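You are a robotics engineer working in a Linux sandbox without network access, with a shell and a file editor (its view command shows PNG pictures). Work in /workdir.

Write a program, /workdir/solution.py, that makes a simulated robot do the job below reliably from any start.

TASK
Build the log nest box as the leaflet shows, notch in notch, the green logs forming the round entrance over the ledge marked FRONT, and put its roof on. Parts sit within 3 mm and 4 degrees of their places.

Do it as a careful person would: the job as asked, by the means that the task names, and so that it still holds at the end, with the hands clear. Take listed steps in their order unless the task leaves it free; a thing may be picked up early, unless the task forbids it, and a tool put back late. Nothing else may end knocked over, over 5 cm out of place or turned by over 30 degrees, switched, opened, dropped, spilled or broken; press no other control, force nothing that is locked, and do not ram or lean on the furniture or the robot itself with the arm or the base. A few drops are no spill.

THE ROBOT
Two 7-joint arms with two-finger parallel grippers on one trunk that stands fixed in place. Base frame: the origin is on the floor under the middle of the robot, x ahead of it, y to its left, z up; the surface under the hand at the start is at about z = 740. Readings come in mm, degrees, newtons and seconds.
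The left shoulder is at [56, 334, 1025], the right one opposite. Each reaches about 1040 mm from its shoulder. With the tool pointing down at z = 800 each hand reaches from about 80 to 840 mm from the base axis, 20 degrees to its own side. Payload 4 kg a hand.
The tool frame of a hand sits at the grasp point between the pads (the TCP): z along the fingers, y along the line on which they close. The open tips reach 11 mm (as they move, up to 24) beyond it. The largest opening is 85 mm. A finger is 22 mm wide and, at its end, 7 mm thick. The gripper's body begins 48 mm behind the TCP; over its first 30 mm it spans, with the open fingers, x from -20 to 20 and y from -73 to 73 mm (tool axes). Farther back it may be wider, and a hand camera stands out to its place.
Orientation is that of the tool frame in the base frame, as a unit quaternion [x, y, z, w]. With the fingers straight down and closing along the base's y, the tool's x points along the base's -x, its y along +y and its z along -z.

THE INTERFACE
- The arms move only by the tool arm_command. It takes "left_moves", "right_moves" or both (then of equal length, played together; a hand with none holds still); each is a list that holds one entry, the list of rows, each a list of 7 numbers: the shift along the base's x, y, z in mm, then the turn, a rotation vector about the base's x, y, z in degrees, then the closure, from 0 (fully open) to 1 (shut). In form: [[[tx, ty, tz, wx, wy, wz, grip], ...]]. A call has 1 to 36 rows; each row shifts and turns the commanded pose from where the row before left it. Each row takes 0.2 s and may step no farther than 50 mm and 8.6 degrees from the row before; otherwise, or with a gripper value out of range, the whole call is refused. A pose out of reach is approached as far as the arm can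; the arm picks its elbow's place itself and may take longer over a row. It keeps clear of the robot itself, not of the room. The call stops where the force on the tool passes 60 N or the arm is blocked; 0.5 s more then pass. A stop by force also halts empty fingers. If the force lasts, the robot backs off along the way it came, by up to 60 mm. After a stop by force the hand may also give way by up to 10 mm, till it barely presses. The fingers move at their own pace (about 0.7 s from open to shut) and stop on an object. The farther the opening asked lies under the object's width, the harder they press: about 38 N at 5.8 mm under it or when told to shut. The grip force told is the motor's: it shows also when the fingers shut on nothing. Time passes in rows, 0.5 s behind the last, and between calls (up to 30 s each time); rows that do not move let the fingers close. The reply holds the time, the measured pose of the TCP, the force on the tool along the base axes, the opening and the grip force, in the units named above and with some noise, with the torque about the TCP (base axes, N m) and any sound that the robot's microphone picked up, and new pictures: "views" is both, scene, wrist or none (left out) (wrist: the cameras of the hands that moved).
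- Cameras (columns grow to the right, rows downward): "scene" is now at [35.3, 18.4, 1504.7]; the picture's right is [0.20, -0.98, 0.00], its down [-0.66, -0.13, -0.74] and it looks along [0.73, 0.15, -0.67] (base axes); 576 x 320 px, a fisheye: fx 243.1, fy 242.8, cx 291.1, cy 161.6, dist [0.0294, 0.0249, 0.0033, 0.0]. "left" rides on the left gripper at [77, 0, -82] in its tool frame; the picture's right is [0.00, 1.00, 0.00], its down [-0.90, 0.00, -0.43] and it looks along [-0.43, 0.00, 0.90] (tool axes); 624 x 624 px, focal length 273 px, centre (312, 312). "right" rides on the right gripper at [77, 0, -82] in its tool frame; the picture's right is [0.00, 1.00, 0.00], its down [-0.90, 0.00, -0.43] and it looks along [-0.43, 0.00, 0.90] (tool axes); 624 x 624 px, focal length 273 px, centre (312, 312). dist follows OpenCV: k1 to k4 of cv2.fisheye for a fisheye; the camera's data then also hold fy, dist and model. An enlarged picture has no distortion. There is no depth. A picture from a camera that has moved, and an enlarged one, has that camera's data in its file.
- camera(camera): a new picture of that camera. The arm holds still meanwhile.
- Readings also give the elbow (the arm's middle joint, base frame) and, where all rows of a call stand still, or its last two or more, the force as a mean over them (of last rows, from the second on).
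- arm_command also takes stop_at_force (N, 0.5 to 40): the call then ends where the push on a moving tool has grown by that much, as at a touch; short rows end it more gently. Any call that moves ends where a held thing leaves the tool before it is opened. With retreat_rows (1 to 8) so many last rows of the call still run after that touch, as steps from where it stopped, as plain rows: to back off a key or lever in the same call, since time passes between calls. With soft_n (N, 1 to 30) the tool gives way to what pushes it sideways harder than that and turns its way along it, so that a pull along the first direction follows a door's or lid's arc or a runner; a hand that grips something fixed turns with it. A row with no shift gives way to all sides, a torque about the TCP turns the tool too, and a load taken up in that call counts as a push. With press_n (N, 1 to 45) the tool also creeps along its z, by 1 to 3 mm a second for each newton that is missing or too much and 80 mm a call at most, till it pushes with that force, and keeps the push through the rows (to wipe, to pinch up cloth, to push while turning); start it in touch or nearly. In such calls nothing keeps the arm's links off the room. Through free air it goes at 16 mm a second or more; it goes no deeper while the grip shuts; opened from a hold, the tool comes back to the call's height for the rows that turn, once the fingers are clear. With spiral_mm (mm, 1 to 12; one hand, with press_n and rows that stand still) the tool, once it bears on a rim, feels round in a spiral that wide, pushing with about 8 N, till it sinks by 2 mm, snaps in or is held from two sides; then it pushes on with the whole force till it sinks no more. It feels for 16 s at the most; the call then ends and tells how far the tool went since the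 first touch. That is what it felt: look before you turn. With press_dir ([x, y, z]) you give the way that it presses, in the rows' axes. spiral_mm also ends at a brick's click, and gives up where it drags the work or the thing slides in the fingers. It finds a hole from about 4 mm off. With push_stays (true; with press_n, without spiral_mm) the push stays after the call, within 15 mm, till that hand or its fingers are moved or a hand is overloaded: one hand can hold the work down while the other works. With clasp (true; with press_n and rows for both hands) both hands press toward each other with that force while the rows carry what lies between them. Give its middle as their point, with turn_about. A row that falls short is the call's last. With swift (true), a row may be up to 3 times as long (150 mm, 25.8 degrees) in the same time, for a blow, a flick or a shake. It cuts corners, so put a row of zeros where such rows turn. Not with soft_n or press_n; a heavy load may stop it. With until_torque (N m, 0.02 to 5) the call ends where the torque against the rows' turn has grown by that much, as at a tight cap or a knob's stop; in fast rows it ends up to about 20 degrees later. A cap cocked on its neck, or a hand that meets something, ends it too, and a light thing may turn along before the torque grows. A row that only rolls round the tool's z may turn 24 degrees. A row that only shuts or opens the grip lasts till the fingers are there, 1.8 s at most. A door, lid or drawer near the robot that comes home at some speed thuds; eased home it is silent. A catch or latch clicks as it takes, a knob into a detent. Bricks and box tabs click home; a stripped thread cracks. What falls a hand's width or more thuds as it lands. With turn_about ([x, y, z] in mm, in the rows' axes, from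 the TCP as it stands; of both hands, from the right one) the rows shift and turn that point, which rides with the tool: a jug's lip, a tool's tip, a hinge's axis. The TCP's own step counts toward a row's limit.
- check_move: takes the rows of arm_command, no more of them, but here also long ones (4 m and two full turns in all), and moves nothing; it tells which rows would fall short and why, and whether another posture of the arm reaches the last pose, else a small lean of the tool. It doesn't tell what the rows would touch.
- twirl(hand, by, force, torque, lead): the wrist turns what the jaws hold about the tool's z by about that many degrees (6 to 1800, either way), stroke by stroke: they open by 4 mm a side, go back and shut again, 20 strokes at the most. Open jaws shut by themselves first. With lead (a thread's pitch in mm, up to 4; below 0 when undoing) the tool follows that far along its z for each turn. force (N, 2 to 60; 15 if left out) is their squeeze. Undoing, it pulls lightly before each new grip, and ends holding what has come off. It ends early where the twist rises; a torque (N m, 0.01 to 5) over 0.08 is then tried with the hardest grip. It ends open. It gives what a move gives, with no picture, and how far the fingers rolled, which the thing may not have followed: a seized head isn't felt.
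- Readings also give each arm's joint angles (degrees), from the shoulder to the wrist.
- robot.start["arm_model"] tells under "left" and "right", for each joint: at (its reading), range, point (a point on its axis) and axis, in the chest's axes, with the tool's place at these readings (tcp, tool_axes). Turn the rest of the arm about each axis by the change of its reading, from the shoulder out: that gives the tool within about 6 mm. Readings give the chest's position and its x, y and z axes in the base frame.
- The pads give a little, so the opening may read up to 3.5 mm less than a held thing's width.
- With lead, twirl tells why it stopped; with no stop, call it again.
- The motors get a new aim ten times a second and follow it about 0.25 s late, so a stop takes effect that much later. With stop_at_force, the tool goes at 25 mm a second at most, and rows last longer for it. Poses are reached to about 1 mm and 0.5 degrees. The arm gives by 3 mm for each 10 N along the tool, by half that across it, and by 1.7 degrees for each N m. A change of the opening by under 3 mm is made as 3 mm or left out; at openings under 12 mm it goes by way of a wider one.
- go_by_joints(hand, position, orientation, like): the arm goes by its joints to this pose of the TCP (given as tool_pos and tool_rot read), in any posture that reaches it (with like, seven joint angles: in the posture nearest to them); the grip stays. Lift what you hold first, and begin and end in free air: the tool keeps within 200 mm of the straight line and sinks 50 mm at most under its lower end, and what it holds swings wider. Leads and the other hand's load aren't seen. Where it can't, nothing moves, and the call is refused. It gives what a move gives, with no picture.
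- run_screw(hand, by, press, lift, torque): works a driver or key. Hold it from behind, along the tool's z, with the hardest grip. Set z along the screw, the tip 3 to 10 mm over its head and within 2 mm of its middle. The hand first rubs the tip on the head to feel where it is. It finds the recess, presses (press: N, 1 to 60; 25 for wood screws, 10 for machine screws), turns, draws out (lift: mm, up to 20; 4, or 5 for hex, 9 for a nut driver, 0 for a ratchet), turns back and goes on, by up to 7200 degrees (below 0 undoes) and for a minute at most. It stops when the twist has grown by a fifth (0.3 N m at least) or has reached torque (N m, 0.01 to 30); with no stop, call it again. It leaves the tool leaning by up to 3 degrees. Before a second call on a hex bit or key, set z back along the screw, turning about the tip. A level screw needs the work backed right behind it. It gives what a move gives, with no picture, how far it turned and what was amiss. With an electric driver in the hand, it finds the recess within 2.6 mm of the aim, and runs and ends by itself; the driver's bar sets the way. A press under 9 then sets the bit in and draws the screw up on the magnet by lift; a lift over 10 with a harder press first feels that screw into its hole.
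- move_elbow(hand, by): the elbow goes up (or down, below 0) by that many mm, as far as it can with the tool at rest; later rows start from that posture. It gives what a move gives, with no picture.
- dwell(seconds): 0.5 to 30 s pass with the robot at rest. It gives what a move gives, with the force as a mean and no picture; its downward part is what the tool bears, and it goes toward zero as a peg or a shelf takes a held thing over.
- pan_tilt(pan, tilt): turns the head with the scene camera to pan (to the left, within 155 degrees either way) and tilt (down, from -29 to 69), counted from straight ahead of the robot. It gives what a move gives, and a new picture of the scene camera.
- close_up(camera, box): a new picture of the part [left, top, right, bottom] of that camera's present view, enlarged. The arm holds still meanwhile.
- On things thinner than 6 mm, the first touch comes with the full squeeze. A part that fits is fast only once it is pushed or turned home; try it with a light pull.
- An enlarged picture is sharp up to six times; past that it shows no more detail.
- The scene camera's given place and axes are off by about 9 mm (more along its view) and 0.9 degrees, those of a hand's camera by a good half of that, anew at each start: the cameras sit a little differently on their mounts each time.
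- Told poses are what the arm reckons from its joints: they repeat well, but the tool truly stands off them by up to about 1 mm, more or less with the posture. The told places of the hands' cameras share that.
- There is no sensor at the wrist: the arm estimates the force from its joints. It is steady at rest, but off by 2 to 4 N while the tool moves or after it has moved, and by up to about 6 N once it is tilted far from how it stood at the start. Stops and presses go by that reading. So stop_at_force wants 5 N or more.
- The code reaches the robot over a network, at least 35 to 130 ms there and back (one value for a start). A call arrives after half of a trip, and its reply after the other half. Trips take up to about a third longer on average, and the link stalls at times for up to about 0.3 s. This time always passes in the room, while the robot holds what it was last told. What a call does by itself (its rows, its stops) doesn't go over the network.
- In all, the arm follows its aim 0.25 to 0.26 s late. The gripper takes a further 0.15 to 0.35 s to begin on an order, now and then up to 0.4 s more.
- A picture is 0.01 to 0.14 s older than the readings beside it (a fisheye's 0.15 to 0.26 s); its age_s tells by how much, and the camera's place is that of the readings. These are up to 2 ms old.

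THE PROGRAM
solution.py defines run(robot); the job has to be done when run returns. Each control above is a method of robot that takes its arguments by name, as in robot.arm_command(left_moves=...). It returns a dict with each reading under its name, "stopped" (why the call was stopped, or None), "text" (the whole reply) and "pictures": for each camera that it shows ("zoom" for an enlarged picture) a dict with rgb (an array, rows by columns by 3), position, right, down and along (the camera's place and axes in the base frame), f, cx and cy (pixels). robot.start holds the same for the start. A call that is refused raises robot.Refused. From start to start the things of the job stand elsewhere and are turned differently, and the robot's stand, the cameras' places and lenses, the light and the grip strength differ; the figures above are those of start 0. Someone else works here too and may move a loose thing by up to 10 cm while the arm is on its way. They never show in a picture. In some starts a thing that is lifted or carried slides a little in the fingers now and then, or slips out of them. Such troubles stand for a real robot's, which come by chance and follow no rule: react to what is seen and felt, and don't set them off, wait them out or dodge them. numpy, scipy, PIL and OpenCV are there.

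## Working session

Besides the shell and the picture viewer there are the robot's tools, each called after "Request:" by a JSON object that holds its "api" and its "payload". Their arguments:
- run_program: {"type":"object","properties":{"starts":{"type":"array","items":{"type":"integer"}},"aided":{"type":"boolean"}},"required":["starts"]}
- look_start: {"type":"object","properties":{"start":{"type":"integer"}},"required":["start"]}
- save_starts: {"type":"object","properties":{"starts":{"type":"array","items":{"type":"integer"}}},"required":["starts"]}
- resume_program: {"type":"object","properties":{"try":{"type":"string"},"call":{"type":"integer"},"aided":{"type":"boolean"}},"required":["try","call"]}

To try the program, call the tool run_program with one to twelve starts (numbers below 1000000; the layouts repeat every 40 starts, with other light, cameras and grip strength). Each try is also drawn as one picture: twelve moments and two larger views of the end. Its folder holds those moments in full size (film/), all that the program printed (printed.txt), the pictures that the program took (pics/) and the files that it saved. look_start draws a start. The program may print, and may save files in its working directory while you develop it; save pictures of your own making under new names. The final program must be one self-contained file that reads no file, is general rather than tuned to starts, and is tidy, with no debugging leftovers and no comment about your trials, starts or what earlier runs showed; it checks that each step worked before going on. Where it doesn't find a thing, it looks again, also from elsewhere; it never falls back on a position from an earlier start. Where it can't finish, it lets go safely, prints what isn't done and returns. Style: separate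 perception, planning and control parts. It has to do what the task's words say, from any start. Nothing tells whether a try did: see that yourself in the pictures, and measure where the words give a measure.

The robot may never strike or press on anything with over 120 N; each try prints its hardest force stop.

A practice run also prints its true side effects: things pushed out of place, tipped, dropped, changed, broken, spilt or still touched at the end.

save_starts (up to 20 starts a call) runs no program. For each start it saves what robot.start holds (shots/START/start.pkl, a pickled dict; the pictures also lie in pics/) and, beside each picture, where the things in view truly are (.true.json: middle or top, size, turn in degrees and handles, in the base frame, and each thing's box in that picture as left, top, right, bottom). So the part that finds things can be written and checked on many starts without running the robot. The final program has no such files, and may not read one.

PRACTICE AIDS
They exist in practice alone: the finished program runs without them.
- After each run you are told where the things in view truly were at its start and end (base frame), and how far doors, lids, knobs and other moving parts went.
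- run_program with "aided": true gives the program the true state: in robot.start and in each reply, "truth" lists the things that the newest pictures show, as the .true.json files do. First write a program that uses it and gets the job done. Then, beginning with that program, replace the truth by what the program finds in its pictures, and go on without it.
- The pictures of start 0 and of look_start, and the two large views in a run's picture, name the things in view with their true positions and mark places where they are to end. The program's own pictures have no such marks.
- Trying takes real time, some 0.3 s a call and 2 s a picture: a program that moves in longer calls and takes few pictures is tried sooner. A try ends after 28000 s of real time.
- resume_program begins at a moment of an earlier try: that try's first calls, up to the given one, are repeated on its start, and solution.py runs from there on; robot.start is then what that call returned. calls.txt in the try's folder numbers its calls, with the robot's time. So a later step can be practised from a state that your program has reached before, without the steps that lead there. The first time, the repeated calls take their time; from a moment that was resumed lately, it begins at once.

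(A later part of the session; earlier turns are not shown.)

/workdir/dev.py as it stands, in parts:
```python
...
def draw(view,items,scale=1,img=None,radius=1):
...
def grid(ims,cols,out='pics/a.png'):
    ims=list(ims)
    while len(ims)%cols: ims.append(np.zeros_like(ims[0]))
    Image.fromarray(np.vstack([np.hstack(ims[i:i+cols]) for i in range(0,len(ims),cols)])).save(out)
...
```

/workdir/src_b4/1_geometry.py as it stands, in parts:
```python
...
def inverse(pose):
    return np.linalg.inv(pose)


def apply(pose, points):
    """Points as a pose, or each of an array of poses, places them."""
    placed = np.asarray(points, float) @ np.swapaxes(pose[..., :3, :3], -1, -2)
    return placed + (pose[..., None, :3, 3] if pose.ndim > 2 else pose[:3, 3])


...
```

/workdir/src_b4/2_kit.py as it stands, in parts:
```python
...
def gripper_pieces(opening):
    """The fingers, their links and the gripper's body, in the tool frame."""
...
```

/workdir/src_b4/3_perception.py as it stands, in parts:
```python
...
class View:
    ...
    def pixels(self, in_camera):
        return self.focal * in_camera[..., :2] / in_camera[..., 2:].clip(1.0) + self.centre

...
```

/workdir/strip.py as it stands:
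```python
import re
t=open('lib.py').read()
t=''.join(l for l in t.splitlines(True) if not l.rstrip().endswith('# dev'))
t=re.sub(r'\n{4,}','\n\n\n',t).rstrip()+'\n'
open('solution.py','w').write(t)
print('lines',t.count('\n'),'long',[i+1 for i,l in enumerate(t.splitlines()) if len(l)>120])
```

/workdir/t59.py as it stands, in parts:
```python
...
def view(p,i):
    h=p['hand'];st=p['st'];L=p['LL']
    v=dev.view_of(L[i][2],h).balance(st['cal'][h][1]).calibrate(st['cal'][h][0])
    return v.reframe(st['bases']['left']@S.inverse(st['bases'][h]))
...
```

```bash
cd /workdir && cat src/5_control.py; cat t63.py t64.py rp.py dev.py
```

```text
# ======================================================================================
# Control
# ======================================================================================

class Stopped(Exception):
    """A move ended before its goal."""


class Dropped(Stopped):
    """The held part left the fingers."""


class Arm:
    """One arm: it keeps the commanded pose and turns goals into smooth rows."""

    PLAIN_POSTURE = [0, 15, 0, 95, 0, 72, 0]    # joint angles from which all of the table is within their ranges

    def __init__(self, robot, hand):
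        self.robot, self.hand = robot, hand
        self.reach = Reach(robot.start, hand)
        self.mount_error, self.tint = np.zeros(6), np.zeros(2)
        self.correction = np.eye(4)     # from this arm's reckoning to the one that both arms share
        self.off_centre = []            # how far to the side of the TCP the camera has seen the gripped parts
        self.read(robot.start)
        self.commanded = self.pose
        self.closure = 1 - min(self.opening, 85.0) / 85

    def read(self, reply):
        self.told = frame(reply[f"{self.hand}_tool_pos"])
        self.told[:3, :3] = Rotation.from_quat(reply[f"{self.hand}_tool_rot"]).as_matrix()
        self.opening = reply[f"{self.hand}_gripper_width"]
        self.joints = reply[f"{self.hand}_joint angles"]
        self.force = np.array(reply[f"{self.hand}_ft_force"])

    @property
    def pose(self):
        return self.correction @ self.told

    def view_of(self, reply):
        view = View(reply["pictures"][self.hand], self.told, self.opening)
        return view.balance(self.tint).calibrate(self.mount_error).reframe(self.correction)

    def rows_to(self, goals, speed):
        """Rows that ease along straight lines through the goals, at speed mm a row."""
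        poses = np.array([self.commanded, *goals])
        points = np.array([[*pose[:3, 3], *self.reach.angles(pose)] for pose in poses])
        rolled = self.reach.azimuth(self.commanded) + self.reach.roll_sign * self.joints[6]
        points[0, 3] = rolled + wrap(points[0, 3] - rolled)
        steps, wrist_steps = np.diff(points, axis=0), np.diff(self.reach.wrist(poses), axis=0)
        lengths = np.max([np.linalg.norm(steps[:, :3], axis=1) / speed, np.linalg.norm(wrist_steps, axis=1) / 42,
                          np.abs(steps[:, 3:]).sum(axis=1) / 7.5], axis=0)
        times = np.cumsum([0, *(lengths + 1e-6)])
        ticks = np.linspace(0, times[-1], int(times[-1]) + 2)
        ticks = np.convolve(np.pad(ticks, 2, mode="edge"), (0.25, 0.5, 0.25), "valid")
        path = [frame(p[:3], *p[3:]) for p in np.transpose([np.interp(ticks, times, c) for c in points.T])]
        return [[*map(float, step_between(a, b)), self.closure] for a, b in zip(path, path[1:])]

    def order(self, control, **arguments):
        """Runs one of the robot's controls to its end."""
        try:
            reply = control(**arguments)
        except self.robot.Refused as refusal:
            self.commanded = self.pose
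            raise Stopped(str(refusal)) from refusal
        self.read(reply)
        if reply["stopped"]:
            self.commanded = self.pose
            raise (Dropped if "left the tool" in reply["stopped"] else Stopped)(reply["stopped"])
        return reply

    def send(self, rows, look=False, **options):
        options.update({f"{self.hand}_moves": [rows], "views": "wrist" if look else "none"})
        reply = self.order(self.robot.arm_command, **options)
        return self.view_of(reply) if look else None

    def flipped(self):
        """Whether the shoulder or the wrist has turned over, so that joints would run into their stops."""
        return min(self.joints[1], self.joints[5]) < 0 or np.abs(self.joints[:5:2]).max() > 150

    def unflip(self, goal):
        """Goes to a pose in free air in the plain posture, if it can."""
        with contextlib.suppress(Stopped):
            self.order(self.robot.go_by_joints, hand=self.hand, like=self.PLAIN_POSTURE, position=goal[:3, 3].tolist(),
                       orientation=Rotation.from_matrix(goal[:3, :3]).as_quat().tolist())
        self.commanded = self.pose
        trace("UNFLIP", self.hand, np.array(self.joints), step_between(goal, self.pose))  # dev

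    def move(self, *goals, opening=None, speed=36.0, look=False, **options):
        """Goes through the goals at speed mm a row; with look, it gives the view from the last."""
        if opening is not None:
            self.closure = 1 - opening / 85
        rows = self.rows_to(goals, speed)
        for first in range(0, len(rows), 36):
            view = self.send(rows[first:first + 36], look and first + 36 >= len(rows), **options)
        self.commanded = goals[-1]
        if "stop_at_force" not in options:
            drift = step_between(self.commanded, self.pose)
            self.commanded = shifted(self.commanded, drift * (0.6 if np.abs(drift).max() < 3 else 1))
        return view

    def feel_to(self, *goals, force=10.0):
        """Goes slowly through the goals, or to a touch; tells whether it touched."""
        try:
            self.move(*goals, speed=4.5, stop_at_force=force)
        except Dropped:
            raise
        except Stopped:
            return True
        return False

    def bear_down(self):
        """Presses down with a light push; gives the view from there."""
        view = self.send([[0.0] * 6 + [self.closure]] * 8, True, press_n=14.0, press_dir=[0, 0, -1])
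        self.commanded = self.pose
        return view

    def rise(self, by, **options):
        return self.move(self.reach.eased(raised(self.commanded, by)), speed=14, **options)

    def back_off(self, by):
        """Draws the hand back along its fingers."""
        self.move(self.reach.eased(self.commanded @ frame((0, 0, -by))), speed=20)

    def grip(self, opening, look=False):
        self.closure = 1 - opening / 85
        return self.send([[0.0] * 6 + [self.closure]], look)


class Grasp:
    """A part in a hand; it follows how the part slides in the fingers."""

    SAG = 12.0      # how far the part may hang lower than is known, on the way
    SEATED = 2.0    # a part that bears no higher than this above its place is in its notches

    def __init__(self, arm, kind, hold, view, refuge):
        self.arm, self.kind = arm, kind
        self.hold = hold @ frame((0, -np.median(arm.off_centre or 0), 0))
        self.refuge = refuge        # where the part can be set down if something goes wrong
        self.first_hold, self.first_view = self.hold, view
        self.firm = True

    def load(self):
        """Points of the space that the part may take up, in the tool frame."""
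        down = self.arm.commanded[:3, :3].T @ (0, 0, -self.SAG)
        skin = apply(inverse(self.hold), self.kind.skin)
        return np.concatenate([skin, skin + down])

    def holding(self):
        return self.arm.closure == 1 and self.arm.opening > 8

    def check(self, view):
        """Finds how the part now sits in the fingers."""
        if not self.holding():
            raise Dropped("the fingers are empty")
        moved = slide(self.first_view, view, self.kind, self.first_view.tool @ inverse(self.first_hold))
        self.firm = moved is not None and moved[2, 3] > -11
        if moved is not None:
            self.hold = inverse(moved) @ self.first_hold

    def height_over(self, goal):
        """How far the part's higher end is above where a pose would have it."""
        ends = box((-NOTCH, NOTCH), (0,), (0,))
        return (apply(self.arm.pose @ inverse(self.hold), ends) - apply(goal, ends))[:, 2].max()

    def let_down(self, goal):
        """Lowers the part onto a pose by feel; gives how high above the pose it comes to bear."""
        arm, tool = self.arm, goal @ self.hold
        touched = arm.feel_to(raised(tool, arm.commanded[2, 3] - tool[2, 3]), raised(tool, -1.5))
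        trace("  set", touched, deviation(goal, arm.pose @ inverse(self.hold)), arm.force)  # dev
        if touched or self.height_over(goal) > self.SEATED:
            self.check(arm.bear_down())
            trace("  borne", deviation(goal, arm.pose @ inverse(self.hold)), arm.force)  # dev
        return self.height_over(goal)

    def seat(self, goal):
        """Lets the part into its notches, trying a little to each side if it bears on a rim."""
        shifts = ((0, 0), (0, 1.5), (0, -1.5), (2.5, 0), (-2.5, 0), (4.5, 0), (-4.5, 0))
        for (along, across), limit in [(shift, self.SEATED) for shift in shifts] + [((0, 0), self.SEATED + 1)]:
            height = self.let_down(goal @ frame((along, across, 0)))
            if height < limit:
                return True
            self.arm.rise(28)
            if height > self.kind.drop_in + 6 or not self.firm:
                break
        return False
"""per-placement data set: views and truths"""
from t57 import *
import dev,collections
def truth(r):
    t=r.get('truth') or [];return t['things'] if isinstance(t,dict) else t
KIND=dict(wall=S.WALL,up=S.HOLE_UP,down=S.HOLE_DOWN,gable=S.GABLE,roof=S.ROOF)
def samples(d):
    P=list(placements(d))
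    for p in P:
        L=p['L'];h=p['hand']
        if p['kind'] in('gable','roof'): continue
        p['grip']=g=max(i for i in range(p['hover']) if L[i][2]['pictures'])
        if len(L[g][1][h+'_moves'][0])!=1: continue
        p['low']=max(i for i in range(g) if L[i][2]['pictures'])
        for k,c in (('pick',g),('hov',p['hover'])):
            T=tool(L[c][2],h);t=min(truth(L[c][2]),key=lambda x:np.linalg.norm(np.array(x['centre'])-T[:3,3]+(0,0,15)))
            a=S.frame(T[:3,3],S.heading(T));p[k]=S.apply(S.inverse(a),t['centre']);p[k+'T']=T;p[k+'true']=t
        goal=p['true']@p['slot'].pose
        e=np.array(p['hovtrue']['centre'])-goal[:3,3]-p['R']@p['hoverdev']
        A=S.frame(yaw=S.heading(p['hovT']))[:3,:3]
        p['eh']=A.T@e;p['A']=A
        p['B']=A.T@(p['st']['bases'][h][:3,3]-p['true'][:3,3])
        p['assumed']=p['hov']-(p['eh']-p['B'])
        if abs(p['eh']).max()<6: yield p
if __name__=='__main__':
    for d in sorted(glob.glob(f'runs/{sys.argv[1]}*')):
        print(d)
        for p in sorted(samples(d),key=lambda p:(p['hand'],round(p['yaw']/90))):
            print('  ',p['hand'][0],f"{p['yaw']:4.0f} pitch {np.degrees(np.arcsin(p['pickT'][2,0])):3.0f}",'e',p['eh'],'B',p['B'][:2],'pick-assumed',p['pick']-p['assumed'],'hov-pick',p['hov']-p['pick'],'looks',*[x[:2] for x in p['looks'][-2:]])
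import sys,rp,dev,lib as S,numpy as np,cv2
r=rp.Run('runs/024_start7')
ims=[]
for i,(x0,y0) in ((4,(140,350)),(4,(370,350)),(194,(255,350)),(27,(255,350))):
    v=r.view(i);print(i,r.L[i][2][v.hand+'_gripper_width'])
    w=r.L[i][2][v.hand+'_gripper_width'];P=S.gripper_pieces(w)
    im=dev.draw(v,[],6)
    for piece in (P[2],P[5]):
        px=(v.pixels(S.apply(S.inverse(v.camera)@v.tool,piece))+.5)*6-.5
        for p in px: cv2.circle(im,tuple(np.int32(p.round()).tolist()),3,(255,0,255),-1)
    ims.append(im[y0*6:(y0+130)*6,x0*6:(x0+115)*6])
dev.grid(ims,2)
"""replay helpers: rebuild views of a run"""
import re, sys, pickle, numpy as np, cv2, dev, lib as S
from PIL import Image
def calib(d):
    out={}
    for l in open(d+'/trace.txt'):
        m=re.match(r'\d+ (left|right) \[(.*?)\] \[(.*?)\] (\S+)',l)
        if m: out[m[1]]=(np.array(m[2].split(),float),np.array(m[3].split(),float),float(m[4]))
    return out
class Run:
    def __init__(s,d):
        s.d=d;s.L=dev.load_log(d);s.cal=calib(d);s.tint={}
        for h in ('left','right'):
            s.tint[h]=np.median([dev.view_of(s.L[i][2],h).table_tint() for i in s.idx(h)[:5]],axis=0)
        s.base=S.Part(S.BASE,S.frame((*s.cal['left'][1][:2],740),s.cal['left'][2]))
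    def idx(s,h,a=1,b=10**6): return [i for i,e in enumerate(s.L) if a<=i<=b and h in e[2]['pictures']]
    def view(s,i,h=None,cal=True):
        h=h or [c for c in s.L[i][2]['pictures'] if c!='scene'][0]
        v=dev.view_of(s.L[i][2],h).balance(s.tint[h]);v.call=i;v.hand=h
        return v.calibrate(s.cal[h][0]).reframe(s.base.pose@S.inverse(S.frame((*s.cal[h][1][:2],740),s.cal[h][2]))) if cal else v
    def views(s,a,b): return [s.view(i) for i in range(a,b+1) if s.L[i][2]['pictures']]
    def built(s,n): return [s.base]+[S.Part(sl.kind,s.base.pose@sl.pose) for sl in S.leaflet()[:n]]
import pickle,json,glob,numpy as np,cv2
from PIL import Image
from scipy.spatial.transform import Rotation as Rot
from scipy.optimize import least_squares
def load_run(d):
    out=[]
    for j in sorted(glob.glob(d+'/pics/*.json')):
        if 'true' in j: continue
        p=json.load(open(j));p={k:(np.array(v) if isinstance(v,list) else v) for k,v in p.items()}
        p['rgb']=np.array(Image.open(j[:-5]+'.png').convert('RGB'));p['name']=j.split('/')[-1][:-5]
        out.append(p)
    return out
def pose(p,c):
    R=np.array([p['right'],p['down'],p['along']]).T
    U,_,V=np.linalg.svd(R);R=U@V
    return R@Rot.from_rotvec(np.radians(c[3:])).as_matrix(), p['position']+R@c[:3]
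def project(p,c,P):
    R,t=pose(p,c);q=(P-t)@R
    return p['f']*q[...,:2]/q[...,2:]+[p['cx'],p['cy']]
def rays(p,c,uv):
    R,t=pose(p,c);uv=np.asarray(uv,float)
    d=np.concatenate([(uv-[p['cx'],p['cy']])/p['f'],np.ones(uv.shape[:-1]+(1,))],-1)@R.T
    return t,d/np.linalg.norm(d,axis=-1,keepdims=True)
def onplane(p,c,uv,n,d0):
    t,d=rays(p,c,uv);n=np.array(n,float);s=(d0-t@n)/(d@n);return t+d*s[...,None]
def draw(view,items,scale=1,img=None,radius=1):
    import lib as S
    im=view.rgb.astype(np.uint8) if img is None else img
    if scale!=1 and img is None: im=cv2.resize(im,None,fx=scale,fy=scale,interpolation=cv2.INTER_CUBIC)
    im=np.ascontiguousarray(im)
    for shape,pose,obs in items:
        p=S.EdgeProbe(view,shape,pose,obs,2)
        for (u,v),o in zip(p.pixels,p.outline):
            cv2.circle(im,(int(round((u+0.5)*scale*16-8)),int(round((v+0.5)*scale*16-8))),int(radius*12),(255,0,255) if o else (0,255,255),-1,cv2.LINE_AA,4)
    return im
MOUNT=np.array([[0,-.9031,-.4294,77.2],[1,0,0,0],[0,-.4294,.9031,-81.3],[0,0,0,1]])
def mkview(p,opening=85):
    import lib as S
    v=S.View(p,None,opening);v.tool=v.told@np.linalg.inv(MOUNT);v.name=p.get('name');return v
def grid(ims,cols,out='pics/a.png'):
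    ims=list(ims)
    while len(ims)%cols: ims.append(np.zeros_like(ims[0]))
    Image.fromarray(np.vstack([np.hstack(ims[i:i+cols]) for i in range(0,len(ims),cols)])).save(out)
def load_log(d):
    """list of (call index, name, kwargs, reply with rgb)"""
    L=pickle.load(open(d+'/log.pkl','rb'));files=[]
    for j in sorted(glob.glob(d+'/pics/*.json')):
        if 'true' in j: continue
        files.append((j,json.load(open(j))))
    used=set()
    for name,kw,r in L:
        for c,p in r['pictures'].items():
            for j,m in files:
                if j not in used and j.endswith('_'+c+'.json') and np.allclose(m['position'],p['position'],atol=0.02):
                    used.add(j);p['file']=j[:-5]+'.png';break
    return L
def pic(p):
    q=dict(p);q['rgb']=np.array(Image.open(p['file']).convert('RGB'));return q
def view_of(r,hand):
    import lib as S
    T=np.eye(4);T[:3,:3]=Rot.from_quat(r[hand+'_tool_rot']).as_matrix();T[:3,3]=r[hand+'_tool_pos']
    v=S.View(pic(r['pictures'][hand]),T,r[hand+'_gripper_width']);v.name=r['pictures'][hand]['file'].split('/')[-1];return v
def views_of(d,hand,first=0,n=999):
    L=load_log(d);return [view_of(r,hand) for nm,kw,r in [e for e in L[1:] if hand in e[2]['pictures']][first:first+n]]
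np.set_printoptions(suppress=True,linewidth=200,precision=2)

def survey007(st):
    import lib as S
    o=pickle.load(open('cal007.pkl','rb'))[st];out={}
    for hand in o:
        V=views_of(f'runs/007_start{st}',hand,0,10)
        out[hand]=[v.balance(o[hand][0]).calibrate(o[hand][1]) for v in V]
    return out,S.Part(S.BASE,o['left'][2])
def truth(st):
    T={}
    for f in glob.glob(f'shots/{st%40}/pics/*.true.json'):
        for t in json.load(open(f))['things']: T[(t['name'],*t['centre'])]=t
    return list(T.values())
```

```bash
cd /workdir && cat src/6_job.py
```

```text
# ======================================================================================
# The job
# ======================================================================================

OVER_ALL = TABLE_Z + 105    # an empty hand travels above the tallest loose part
ATTEMPTS = 24               # steps that may be spent on filling one slot
LIFT = 46.0                 # a part is lifted clear of the loose logs before it is carried


class GiveUp(Exception):
    """The job can't be finished."""


def trace(*words):  # dev
    pass  # dev
def show(parts):  # dev
    return "; ".join(f"{p.kind.name} {p.pose[:3, 3].round()} {deviation(frame(p.pose[:3, 3], heading(p.pose)), p.pose)[3:5].round()} {heading(p.pose):.0f} r{getattr(p, 'rating', 0):.2f}" for p in parts)  # dev
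for _kind, _name in zip(KINDS, "wall up down gable roof WALLFLAT GREENFLAT GABLEFLAT".split()):  # dev
    _kind.name = _name  # dev


class Builder:
    """Builds the box; it keeps what is known of the loose parts and of the box so far."""

    def __init__(self, robot):
        self.arms = {hand: Arm(robot, hand) for hand in ("left", "right")}
        self.slots = leaflet()
        self.loose, self.built = [], []
        self.out = []           # the arms that are out over the table
        self.grasp = None
        self.planner = None

    def empty_slots(self):
        return self.slots[len(self.built[1:]):]

    def missing(self):
        return still_needed([slot.kind for slot in self.empty_slots()], self.loose)

    def back_limit(self):
        return self.built[0].pose[0, 3] + BEHIND

    # ---- getting about

    def park(self, arm):
        """Takes an arm out of the way, and out of a flipped posture."""
        rest = tool_at((450, arm.reach.side * 420, TABLE_Z + 290))
        arm.move(*self.way(arm, rest) if self.built else [rest])
        if arm.flipped():
            arm.unflip(rest)
        self.out = [other for other in self.out if other is not arm]

    def take_turn(self, arm):
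        """Makes an arm the only one that is out over the table."""
        for other in self.out:
            if other is not arm or (arm.flipped() and not self.grasp):
                self.park(other)
        self.out = [arm]

    def way(self, arm, goal, grasp=None, floor=OVER_ALL):
        """Poses that lead to the goal clear of everything known."""
        points = hand_skin(45)
        if grasp:
            points, floor = np.concatenate([hand_skin(grasp.kind.width), grasp.load()]), TABLE_Z + LIFT - grasp.SAG
        skyline = Skyline(self.built + self.loose, BERTH)
        return route(arm.reach, arm.commanded, goal, points, skyline, self.back_limit(), floor)

    def travel(self, arm, goal, grasp=None, floor=OVER_ALL, **options):
        """Goes to the goal, with the other arm out of the way; gives the view from there."""
        self.take_turn(arm)
        return arm.move(*self.way(arm, goal, grasp, floor), look=True, **options)

    def check_over(self, arm, tool):
        """Makes sure that the hand has got over a pose; if it hasn't, the pose isn't planned again."""
        if distance(arm.pose, tool) > 12:
            self.planner.fruitless.append(tool)
            raise Stopped("the arm falls short")

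    # ---- finding things

    def get_bearings(self):
        """Finds the base, calibrates the hand cameras on it and finds the parts."""
        for arm in self.arms.values():
            self.park(arm)
        views, base = [], None
        for arm in self.arms.values():
            reckoned, seen = self.calibrate_on_base(arm)
            base = reckoned if base is None else base
            arm.correction = base @ inverse(reckoned)
            arm.commanded = arm.correction @ arm.commanded
            views += [view.calibrate(arm.mount_error).reframe(arm.correction) for view in seen]
        self.built = [Part(BASE, base)]
        table = TableMap(views)
        self.planner = Planner({hand: arm.reach for hand, arm in self.arms.items()}, self.built[0], table.top())
        self.loose = find_parts(table, self.missing(), self.built, self.planner.top, 0.42)
        trace("start missing", [kind.name for kind in self.missing()])  # dev

    def calibrate_on_base(self, arm):
        """Finds the base with an arm and calibrates its camera on it; gives the base's pose and the views taken."""
        self.take_turn(arm)
        wide, close = [], []
        for round_ in range(3):
            views = [arm.move(pose, look=True) for pose in survey_poses(arm.reach, round_)]
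            if not wide:
                arm.tint = np.median([view.table_tint() for view in views], axis=0)
                views = [view.balance(arm.tint) for view in views]
            wide += views
            if (base := find_base(wide)) is None:
                continue
            self.built = [Part(BASE, base)]
            poses = viewing_poses(arm.reach, base[:3, 3], TABLE_Z + 150 + 25 * round_, base[0, 3] + BEHIND / 2)
            close += [self.travel(arm, pose) for pose in poses]
            if result := calibrate(close + facing(wide, base, 2), base):
                arm.mount_error, base = result
                trace(arm.hand, arm.mount_error, base[:3, 3], heading(base))  # dev
                return frame((*base[:2, 3], TABLE_Z), heading(base)), wide + close
            arm.rise(100)
        raise GiveUp("the base was not found")

    def neighbours(self, part):
        return [other for other in self.built + self.loose if other is not part and distance(other.pose, part.pose) < 260]

    def confirm(self, part, view):
        """Refines a loose part's pose; tells whether the view shows it there."""
        others = self.neighbours(part)
        if part.astray():
            pose = locate([view], part.kind, part.pose, others, IN_PLACE, (4, 3), against_table=False)
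        else:
            pose = locate([view], part.kind, part.pose, others, ON_TABLE)
        rating = support([view], part.kind, pose, others) or 0.0
        trace("  look", rating, deviation(part.pose, pose)[[0, 1, 5]])  # dev
        if rating > 0.42:
            part.pose = pose
        return rating > 0.42

    def in_box(self, views, count, least=0.4):
        """Whether the views bear out that the slot after count built parts is filled."""
        goal, below = self.planner.finished[count], self.built[:count]
        pose = locate(views, goal.kind, goal.pose, below, IN_PLACE, (4, 3), against_table=False)
        rating = support(views, goal.kind, pose, below + self.built[count + 1:]) or 0.0
        trace("  check", deviation(goal.pose, pose), rating)  # dev
        return rating > least and (np.abs(deviation(goal.pose, pose)[2:5]) < (2.3, 4.5, 1.8)).all()

    def note_filled(self):
        self.built.append(self.planner.finished[len(self.built)])

    def take_stock(self, table, doubted, least):
        """Finds the doubted loose parts anew on the table, and the missing ones."""
        self.loose = [part for part in self.loose if part not in doubted]
        former = [part for part in doubted if not part.astray()]
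        found = find_parts(table, self.missing(), self.built + self.loose, self.planner.top, least, former)
        self.loose += found
        trace("found", show([p for p in found if not any(p.kind is q.kind and distance(p.pose, q.pose) < 3 for q in doubted)]), "missing", [kind.name for kind in self.missing()])  # dev

    def take_strays(self, relief, table):
        """Finds the missing parts in a relief; those that have landed in their slots count as built."""
        found = find_strays(relief, table, self.missing(), self.built + self.loose)
        trace("strays", show(found))  # dev
        self.loose += found
        for goal in self.planner.finished[len(self.built):]:
            seated = [part for part in found if part.kind is goal.kind and part.lies_at(goal.pose)]
            if not seated:
                break
            self.loose.remove(seated[0])
            self.note_filled()
            trace("IN ITS SLOT")  # dev

    def look_round(self, place):
        """Looks at a place from several sides, for what has changed there."""
        near = [part for part in self.built + self.loose if distance(part.pose, place) < 260]
        height = max([TABLE_Z + 170] + [part.pose[2, 3] + 80 for part in near])
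        point = (*place[:2, 3], TABLE_Z + 30)
        poses = {arm: viewing_poses(arm.reach, point, height, self.back_limit()) for arm in self.arms.values()}
        arm = max(poses, key=lambda arm: 200 * len(poses[arm]) + arm.reach.side * place[1, 3])
        groups = [[self.travel(arm, goal, opening=0) for goal in stereo_poses(arm.reach, pose)] for pose in poses[arm]]
        if not groups:
            return
        table = TableMap([group[0] for group in groups])
        if distance(place, self.built[0].pose) < 170:
            for count in range(len(self.built))[1:][-2:]:
                if count < len(self.built) and not self.in_box(table.views, count):
                    self.built = self.built[:count]
        self.take_stock(table, [part for part in self.loose if distance(part.pose, place) < 130], 0.65)
        if self.missing():
            self.take_strays(Relief(groups, place, self.planner.top), table)

    def survey(self, arm, round_):
        """Looks over an arm's side of the table for parts that have moved, and closer at what may be a missing one."""
        def near(view, part):
            return distance(view.camera, part.pose) < 200

        table = TableMap([self.travel(arm, pose) for pose in survey_poses(arm.reach, round_)])
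        shown = [part for part in self.loose if sum(near(view, part) for view in facing(table.views, part.pose)) > 1]
        self.take_stock(table, [part for part in shown if not part.astray()], 0.6)
        for clue in find_clues(table, self.missing(), self.built + self.loose, self.planner.top)[:3]:
            if self.missing():
                trace("clue", clue[:2, 3])  # dev
                self.look_round(clue)

    def search(self, place):
        """Looks round a place and then farther, until nothing is missing."""
        self.look_round(place)
        arms = sorted(self.arms.values(), key=lambda arm: -arm.reach.side * place[1, 3])
        for round_, arm in itertools.product(range(2), arms):
            if self.missing():
                self.survey(arm, round_)

    # ---- handling parts

    def approach(self, transfer):
        """Brings the open hand over a part; tells whether the part is where it was thought to be."""
        arm, part = self.arms[transfer.hand], transfer.part
        planned, skin = part.pose, hand_skin(transfer.opening)
        low = hovering(planned @ transfer.hold, skin, Skyline(self.built + self.loose, BERTH))
        high = arm.reach.eased(raised(low, max(OVER_ALL - apply(low, skin)[:, 2].min(), 0)))
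        for goal, floor in ((high, OVER_ALL), (low, TABLE_Z)):
            if not self.confirm(part, self.travel(arm, goal, floor=floor, opening=transfer.opening)):
                self.loose.remove(part)
                self.search(planned)
                return False
            if np.abs(deviation(planned, part.pose)).max() > 5:
                return False
        self.check_over(arm, planned @ transfer.hold)
        return True

    def pick(self, transfer):
        """Takes the part that the hand is over and lifts it; tells whether it has it."""
        arm, part = self.arms[transfer.hand], transfer.part
        meant, tool = copy.copy(part), part.pose @ transfer.hold
        above = raised(tool, arm.commanded[2, 3] - tool[2, 3])
        if not arm.feel_to(above, tool):
            view = arm.grip(0, look=True)
            trace("  grip", arm.opening, deviation(tool, arm.pose), arm.force)  # dev
            if part.astray():
                gripped = abs(arm.opening - part.kind.width) < 16 and arm.opening > 8
            else:
                gripped = (abs(arm.opening - part.kind.width) < 2.5 and self.confirm(part, view)
                           and abs(deviation(meant.pose, part.pose)[0]) < 3)
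            if gripped:
                if not part.astray():
                    arm.off_centre.append(deviation(arm.pose, part.pose @ transfer.hold)[1])
                seen = np.mean([(inverse(sight.pose) @ arm.pose)[:3, 3] for sight in (meant, part)], axis=0)
                along, _, up = seen - transfer.hold[:3, 3]
                self.grasp = Grasp(arm, part.kind, frame((along, 0, up)) @ transfer.hold, view,
                                   refuge=transfer.goal if part.astray() else part.pose)
                self.loose.remove(part)
                uphill = part.pose[:3, 0] * part.pose[2, 0]
                arm.move(arm.reach.eased(frame(15 * uphill + (0, 0, LIFT)) @ arm.commanded), speed=14)
                return True
            arm.grip(min(max(transfer.opening, arm.opening + 8), 85))
        trace("NO GRIP")  # dev
        self.planner.fruitless.append(tool)
        arm.move(above, speed=15)
        self.loose.remove(part)
        self.search(part.pose)
        return False

    def carry(self, goal):
        """Brings the held part over a pose, and sees how it sits in the fingers."""
        grasp, tool = self.grasp, goal @ self.grasp.hold
        hover = hovering(tool, grasp.load(), Skyline(self.built + self.loose, BERTH))
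        grasp.check(self.travel(grasp.arm, hover, grasp))
        self.check_over(grasp.arm, tool)

    def let_go(self):
        """Opens the fingers and lifts them off the part; gives the view from there."""
        arm, kind, self.grasp = self.grasp.arm, self.grasp.kind, None
        arm.grip(min(max(kind.openings[0], arm.opening + 12), 85))
        return arm.rise(50, look=True)

    def set_down(self, goal, look_again=False):
        """Leaves the held part on the table."""
        grasp = self.grasp
        self.carry(goal)
        height = grasp.let_down(goal)
        self.let_go()
        if look_again or not grasp.firm or height > 2.5:
            self.search(goal)
        else:
            self.loose.append(Part(grasp.kind, goal))

    def set_in(self, goal):
        """Sets the held part in its slot and looks at it; if it hangs badly or doesn't go in, it is put back."""
        self.carry(goal)
        if self.grasp.firm and self.grasp.seat(goal):
            view = self.let_go()
            self.note_filled()
            if not self.in_box([view], len(self.built) - 1, least=0.55):
                trace("NOT SEEN IN SLOT")  # dev
                self.search(goal)
        else:
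            trace("PUT BACK")  # dev
            if self.grasp.firm:
                self.planner.fruitless.append(goal @ self.grasp.first_hold)
            self.set_down(self.grasp.refuge)
            self.look_round(goal)

    def hand_over(self, transfer):
        """Passes the held part to the other hand, which sets it down with another face up."""
        grasp, onward = self.grasp, transfer.onward
        giver, taker = grasp.arm, self.arms[onward.hand]
        grasp.check(self.travel(giver, transfer.goal @ grasp.hold, grasp))
        if grasp.firm:
            tool = giver.pose @ inverse(grasp.hold) @ inverse(transfer.goal) @ onward.part.pose @ onward.hold
            ready = tool @ frame((0, 0, -70))
            self.out.append(taker)
            taker.move(*self.way(taker, ready @ frame((0, 0, -60)), floor=TABLE_Z), ready, opening=onward.opening)
            if not taker.feel_to(tool):
                view = taker.grip(0, look=True)
                if abs(taker.opening - onward.part.kind.width) < 2.5:
                    self.grasp = Grasp(taker, onward.part.kind, onward.hold, view, refuge=onward.goal)
            trace("HANDOVER", self.grasp is not grasp, taker.opening, deviation(tool, taker.pose), taker.force, giver.force)  # dev
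            leaver = taker if self.grasp is grasp else giver
            leaver.grip(min(leaver.opening + 24, 85))
            leaver.back_off(130)
            self.park(leaver)
        self.set_down(self.grasp.refuge)

    def push(self, push):
        """Shoves a part out of a tight place and finds where it has gone."""
        arm = self.arms[push.hand]
        above = hovering(push.start, hand_skin(0), Skyline(self.built + self.loose, BERTH))
        self.travel(arm, above, floor=TABLE_Z, opening=0)
        self.check_over(arm, push.start)
        blocked = arm.feel_to(push.start, force=8) or arm.feel_to(push.end, force=8)
        trace("  pushed", blocked, step_between(push.end, arm.pose), arm.force)  # dev
        self.planner.fruitless.append(push.start)
        back = step_between(arm.commanded, push.start)[:3] * (1, 1, 0)
        arm.move(frame(back * min(8 / (np.linalg.norm(back) + 0.1), 1)) @ arm.commanded, speed=8)
        arm.rise(50)
        self.loose.remove(push.part)
        self.search(push.part.pose if blocked else push.goal)

    def carry_out(self, step):
        if isinstance(step, Push):
            self.push(step)
        elif self.approach(step) and self.pick(step):
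            if step.slot:
                self.set_in(step.goal)
            elif step.onward:
                self.hand_over(step)
            else:
                self.set_down(step.goal, look_again=step.part.astray())

    # ---- the job as a whole

    def get_clear(self):
        """Draws the hands back from where they were stopped, and sets down what they still hold."""
        for arm in self.out:
            if not (self.grasp and self.grasp.arm is arm) and arm.opening > 8:
                arm.grip(min(arm.opening + 10, 85))
            arm.rise(40) if len(self.out) == 1 else arm.back_off(70)
        if self.grasp and self.grasp.holding():
            self.set_down(self.grasp.refuge)
        self.grasp = None

    def recover(self):
        """After a drop or a bump: gets clear and finds what has changed."""
        place = (self.grasp.arm if self.grasp else self.out[0]).pose
        trace("DROPPED at", place[:3, 3])  # dev
        self.get_clear()
        self.search(place)

    def next_step(self):
        """The next thing to do; if there is none, the whole table is looked over once more."""
        if not (step := self.planner.next_step(self.loose, self.built)):
            trace("NO STEP")  # dev
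            self.planner.fruitless.clear()
            self.look_round(self.built[0].pose)
            for arm in self.arms.values():
                self.survey(arm, 2)
            if self.empty_slots() and not (step := self.planner.next_step(self.loose, self.built)):
                raise GiveUp("no part that fits is within reach")
        return step

    def fill_next_slot(self):
        slot, upset = self.empty_slots()[0], False
        for _ in range(ATTEMPTS):
            try:
                if upset:
                    self.recover()
                elif step := self.next_step():
                    trace("PUSH" if isinstance(step, Push) else step.slot.name if step.slot else "TURN" if step.onward else "relay", step.part.kind.name, step.hand, step.part.pose[:3, 3], self.arms[step.hand].reach.angles(step.start if isinstance(step, Push) else step.part.pose @ step.hold), *((step.start[:3, 3], step.end[:3, 3]) if isinstance(step, Push) else (step.hold[:3, 3], step.opening)), step.goal[:3, 3] if isinstance(step, Push) or not step.slot else "")  # dev
                    self.carry_out(step)
                upset = False
            except Stopped as stop:
                trace("STOPPED", stop)  # dev
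                upset = True
            if not upset and slot not in self.empty_slots():
                return
        raise GiveUp("a part could not be set in")

    def build(self):
        self.get_bearings()
        if self.missing():
            self.search(self.built[0].pose)
        while self.empty_slots():
            self.fill_next_slot()

    def withdraw(self):
        """Ends with the hands empty and clear of the work."""
        if self.grasp:
            self.get_clear()
        for arm in self.out:
            self.park(arm)


def run(robot):
    builder = Builder(robot)
    for stage in (builder.build, builder.withdraw):
        try:
            stage()
        except (GiveUp, Stopped) as reason:
            print("Stopped early:", reason)
    if builder.empty_slots():
        print("Not done:", "; ".join(slot.name for slot in builder.empty_slots()))
```

```bash
cd /workdir && sh build.sh lib.py >/dev/null 2>&1; cat build.sh; ls runs | tr '\n' ' '; cat > t64.py <<'E'
import sys,rp,dev,lib as S,numpy as np,cv2
r=rp.Run('runs/024_start7')
print(r.cal)
print([(i,h,round(r.L[i][2][h+'_gripper_width'])) for i,e in enumerate(r.L[:45]) for h in e[2]['pictures'] if h!='scene'])
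ims=[]
for i in (4,8):
    v=r.view(i)
    ims.append(dev.draw(v,[],1))
dev.grid(ims,2)
E
python3 t64.py
```

```text
cd /workdir; cat src/[0-9]_*.py > lib.py
if [ "$1" = final ]; then python3 strip.py; else cat lib.py devtail.py $1 > solution.py; fi
python3 -c "import lib"
002_start1 003_start0 004_start0 005_start0 006_start0 006_start15 006_start5 006_start7 007_start41 007_start42 007_start43 007_start44 007_start46 007_start48 008_start44 009_start0 009_start41 009_start42 009_start43 009_start45 009_start46 009_start47 009_start48 010_start0 010_start41 010_start42 010_start43 010_start45 010_start46 010_start47 010_start48 010_start49 010_start50 010_start51 010_start52 011_start44 011_start49 012_start0 012_start41 012_start43 012_start45 012_start48 012_start50 012_start51 012_start53 012_start54 012_start55 012_start56 012_start57 013_start0 014_start50 015_start0 015_start41 015_start43 015_start45 015_start50 015_start54 015_start56 015_start57 016_start42 016_start44 016_start46 016_start47 016_start49 016_start52 016_start58 016_start59 017_start42 018_start47 019_start52 020_start81 020_start82 020_start84 020_start86 020_start88 020_start91 020_start93 020_start95 021_start80 021_start83 021_start85 021_start87 021_start89 021_start90 021_start92 021_start94 024_start120 024_start121 024_start122 024_start123 024_start124 024_start125 024_start7 024_start80 025_start7 {'left': (array([ 0.2,  2.5,  4.9, -0.3, -0.6,  0.1]), array([ 714.8, -100. ,  737.7]), 0.08), 'right': (array([ 3.6, -1.5, -0.7,  0.5,  0.3, -0. ]), array([ 715.6, -101.1,  739.7]), -0.01)}
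[(0, 'right', 85), (0, 'left', 85), (4, 'left', 85), (5, 'left', 85), (6, 'left', 85), (7, 'left', 85), (8, 'left', 85), (9, 'left', 85), (10, 'left', 85), (11, 'left', 85), (12, 'left', 85), (13, 'left', 85), (15, 'right', 85), (16, 'right', 85), (17, 'right', 85), (18, 'right', 85), (19, 'right', 85), (20, 'right', 85), (21, 'right', 85), (22, 'right', 85), (23, 'right', 85), (24, 'right', 85), (25, 'right', 36), (26, 'right', 36), (28, 'right', 20), (30, 'right', 20), (32, 'right', 20), (36, 'right', 36), (38, 'left', 36), (39, 'left', 36), (41, 'left', 20), (43, 'left', 20)]
```

View /workdir/pics/a.png

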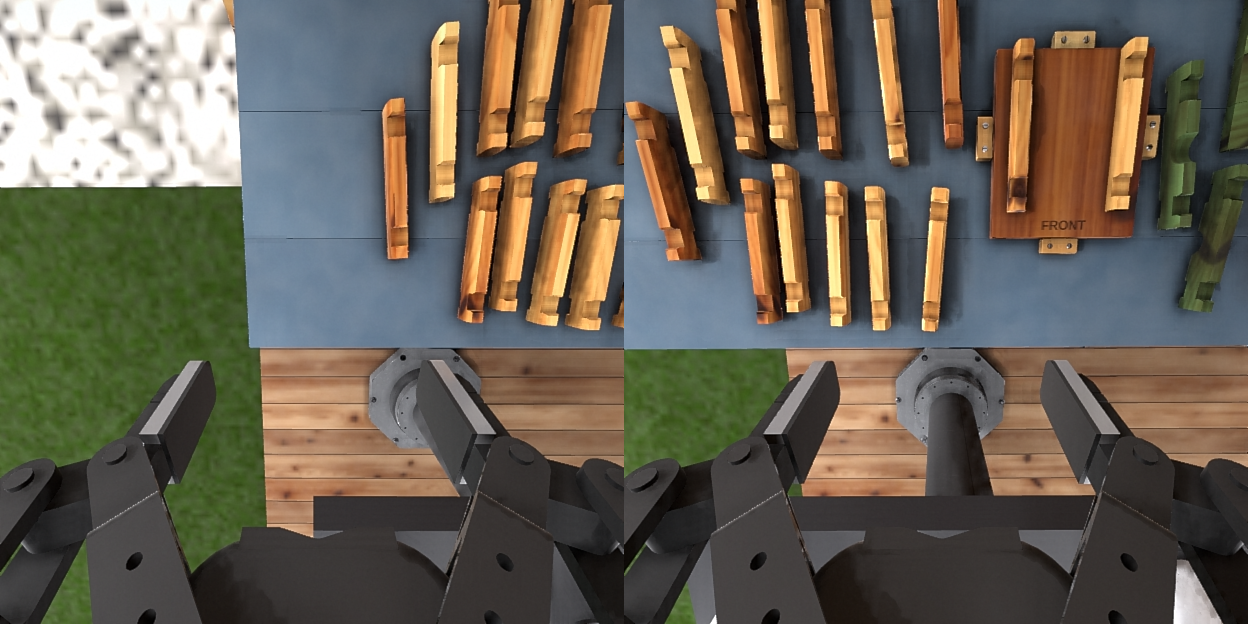

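```bash
cd /workdir && cat > t64.py <<'E'
import sys,rp,dev,lib as S,numpy as np,cv2
ims=[]
for d,i in (('024_start7',11),('024_start7',22),('024_start121',11),('021_start83',22)):
  r=rp.Run('runs/'+d)
  v=r.view(i);w=r.L[i][2][v.hand+'_gripper_width'];P=S.gripper_pieces(w);print(w)
  im=dev.draw(v,[],4)
  for piece in (P[2],P[5]):
        px=(v.pixels(S.apply(S.inverse(v.camera)@v.tool,piece))+.5)*4-.5
        for p in px: cv2.circle(im,tuple(np.int32(p.round()).tolist()),3,(255,0,255),-1)
  for x0,y0 in ((115,345),(400,345)): ims.append(im[y0*4:(y0+145)*4,x0*4:(x0+115)*4])
dev.grid(ims,4)
E
python3 t64.py; cat t57.py; grep -n "def viewing_poses" -A32 src/4_planning.py; grep -n "def survey_poses" -A16 src/4_planning.py
```

```text
85.2
85.2
85.1
85.2
"""placement errors from aided runs"""
import sys,re,glob,pickle,numpy as np,lib as S
np.set_printoptions(suppress=True,precision=1,linewidth=220,floatmode='fixed',sign=' ')
slots={s.name:s for s in S.leaflet()}
def arr(t): return np.array(t.split(),float)
def tool(r,h):
    T=S.frame(r[h+'_tool_pos']);T[:3,:3]=S.Rotation.from_quat(r[h+'_tool_rot']).as_matrix();return T
def placements(d):
    L=pickle.load(open(d+'/log.pkl','rb'));st=pickle.load(open(d+'/states.pkl','rb'))[-1]
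    base=st['bases']['left'];true=S.frame((round((base[0,3]-15)/50)*50+15,round(base[1,3]/50)*50,740));cur=None
    for l in open(d+'/trace.txt'):
        m=re.match(r'(\d+) (step .*?) (wall|up|down|gable|roof) (left|right) \[',l)
        if m: cur=dict(slot=slots[m[2]],hand=m[4],kind=m[3],run=d,L=L,st=st,true=true,looks=[])
        elif re.match(r'\d+ (relay|TURN|PUSH)',l): cur=None
        m=re.match(r'(\d+) +look \S+ \[(.*?)\]',l)
        if m and cur: cur['looks'].append(arr(m[2]))
        m=re.match(r'(\d+) +set (\w+) \[(.*?)\]',l)
        if m and cur:
            c=int(m[1]);h=cur['hand'];goal=true@cur['slot'].pose;dev=arr(m[3]);R=goal[:3,:3]
            hov=max(i for i in range(c) if L[i][2]['pictures'])
            moved=R.T@(tool(L[hov][2],h)[:3,3]-tool(L[c][2],h)[:3,3])
            t=L[c][2].get('truth') or [];t=t['things'] if isinstance(t,dict) else t
            T=tool(L[c][2],h)
            t=min(t,key=lambda x:np.linalg.norm(np.array(x['centre'])-goal[:3,3]),default=None)
            if t and np.linalg.norm(np.array(t['centre'])-goal[:3,3])<25 and abs(dev[:2]).max()<5:
                e=R.T@(np.array(t['centre'])-goal[:3,3])-dev[:3]
                yield dict(cur,call=c,hover=hov,touched=m[2]=='True',dev=dev,hoverdev=dev[:3]+moved,err=e,R=R,yaw=S.heading(T),tool=T)
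            cur=None
if __name__=='__main__':
    A=[]
    for d in sorted(glob.glob(f'runs/{sys.argv[1]}*')):
        print(d)
        for p in placements(d):
            A.append(p);print(' ',p['slot'].name[5:20].ljust(15),p['hand'][0],f"{p['yaw']:4.0f}",'T' if p['touched'] else ' ','hover',(p['R']@p['hoverdev'])[:2],'set',(p['R']@p['dev'][:3])[:2],'bias',(p['R']@p['err'])[:2])
    for k in ('hoverdev','dev','err'): 
        v=np.array([p[k][:2] for p in A]);print(k,v.mean(0).round(2).tolist(),v.std(0).round(2).tolist())
145:def viewing_poses(reach, point, height, back_limit, count=5):
146-    """Tool poses at a height that see a point from ways as unlike each other as the arm can take."""
147-    poses = []
148-    for yaw, pitch in itertools.product(range(-160, 161, 20), (0, 15, 30, 45)):
149-        pose = tool_for_camera(point, yaw, pitch)
150-        sight = pose[:3, :3] @ (-0.23, 0, 0.97)
151-        pose = frame(sight * (height - pose[2, 3]) / sight[2]) @ pose
152-        if reach.strain(pose) < 2.5 and max(apply(pose, HAND_FITTINGS[0])[:, 0]) < back_limit:
153-            poses.append(pose)
154-    chosen = sorted(poses, key=lambda pose: abs(heading(pose)))[:1]
155-    while len(chosen) < min(count, len(poses)):
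156-        chosen.append(max(poses, key=lambda pose: min(np.linalg.norm(step_between(pose, other)[3:])
157-                                                      for other in chosen)))
158-    return sorted(chosen, key=heading)
159-
160-
161-def stereo_poses(reach, pose):
162-    """A pose and two beside it, for telling depth."""
163-    inward = np.sign(reach.shoulder - reach.wrist(pose))
164-    return [pose, frame((0, 28 * inward[1], 0)) @ pose, frame((-28, 0, 0)) @ pose]
165-
166-
167-def survey_poses(reach, round_=0):
168-    """Tool poses that look over an arm's side of the table; each round looks from other places."""
169-    shift, yaw = ((0, 0), (-45, -25), (55, 25))[round_ % 3]
170-    places = ((580, 460), (750, 400), (750, 190), (580, 260), (580, 50))
171-    return [tool_for_camera((x - abs(shift), reach.side * (y + shift), TABLE_Z + 360), reach.side * yaw, 15)
172-            for x, y in places]
173-
174-
175-@functools.cache
176-def holds(kind):
177-    """The tool's poses on a part, in the part's frame, and how awkward each is."""
167:def survey_poses(reach, round_=0):
168-    """Tool poses that look over an arm's side of the table; each round looks from other places."""
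169-    shift, yaw = ((0, 0), (-45, -25), (55, 25))[round_ % 3]
170-    places = ((580, 460), (750, 400), (750, 190), (580, 260), (580, 50))
171-    return [tool_for_camera((x - abs(shift), reach.side * (y + shift), TABLE_Z + 360), reach.side * yaw, 15)
172-            for x, y in places]
173-
174-
175-@functools.cache
176-def holds(kind):
177-    """The tool's poses on a part, in the part's frame, and how awkward each is."""
178-    plain = [(offset, kind.tip_z, pitch, (offset / 30) ** 2) for offset in kind.offsets for pitch in PITCHES]
179-    awkward = [(*place, pitch, AWKWARD_COST) for place in kind.awkward for pitch in PITCHES[:6:2]]
180-    to_tcp = frame((0, 0, 10 - finger_reach(kind.width)))
181-    poses, costs = [], []
182-    for yaw, (offset, tip_z, pitch, cost) in itertools.product((0,) if kind.two_way else (0, 180), plain + awkward):
183-        z = tip_z + 10 * np.cos(np.radians(pitch)) + 11 * np.sin(np.radians(pitch))
```

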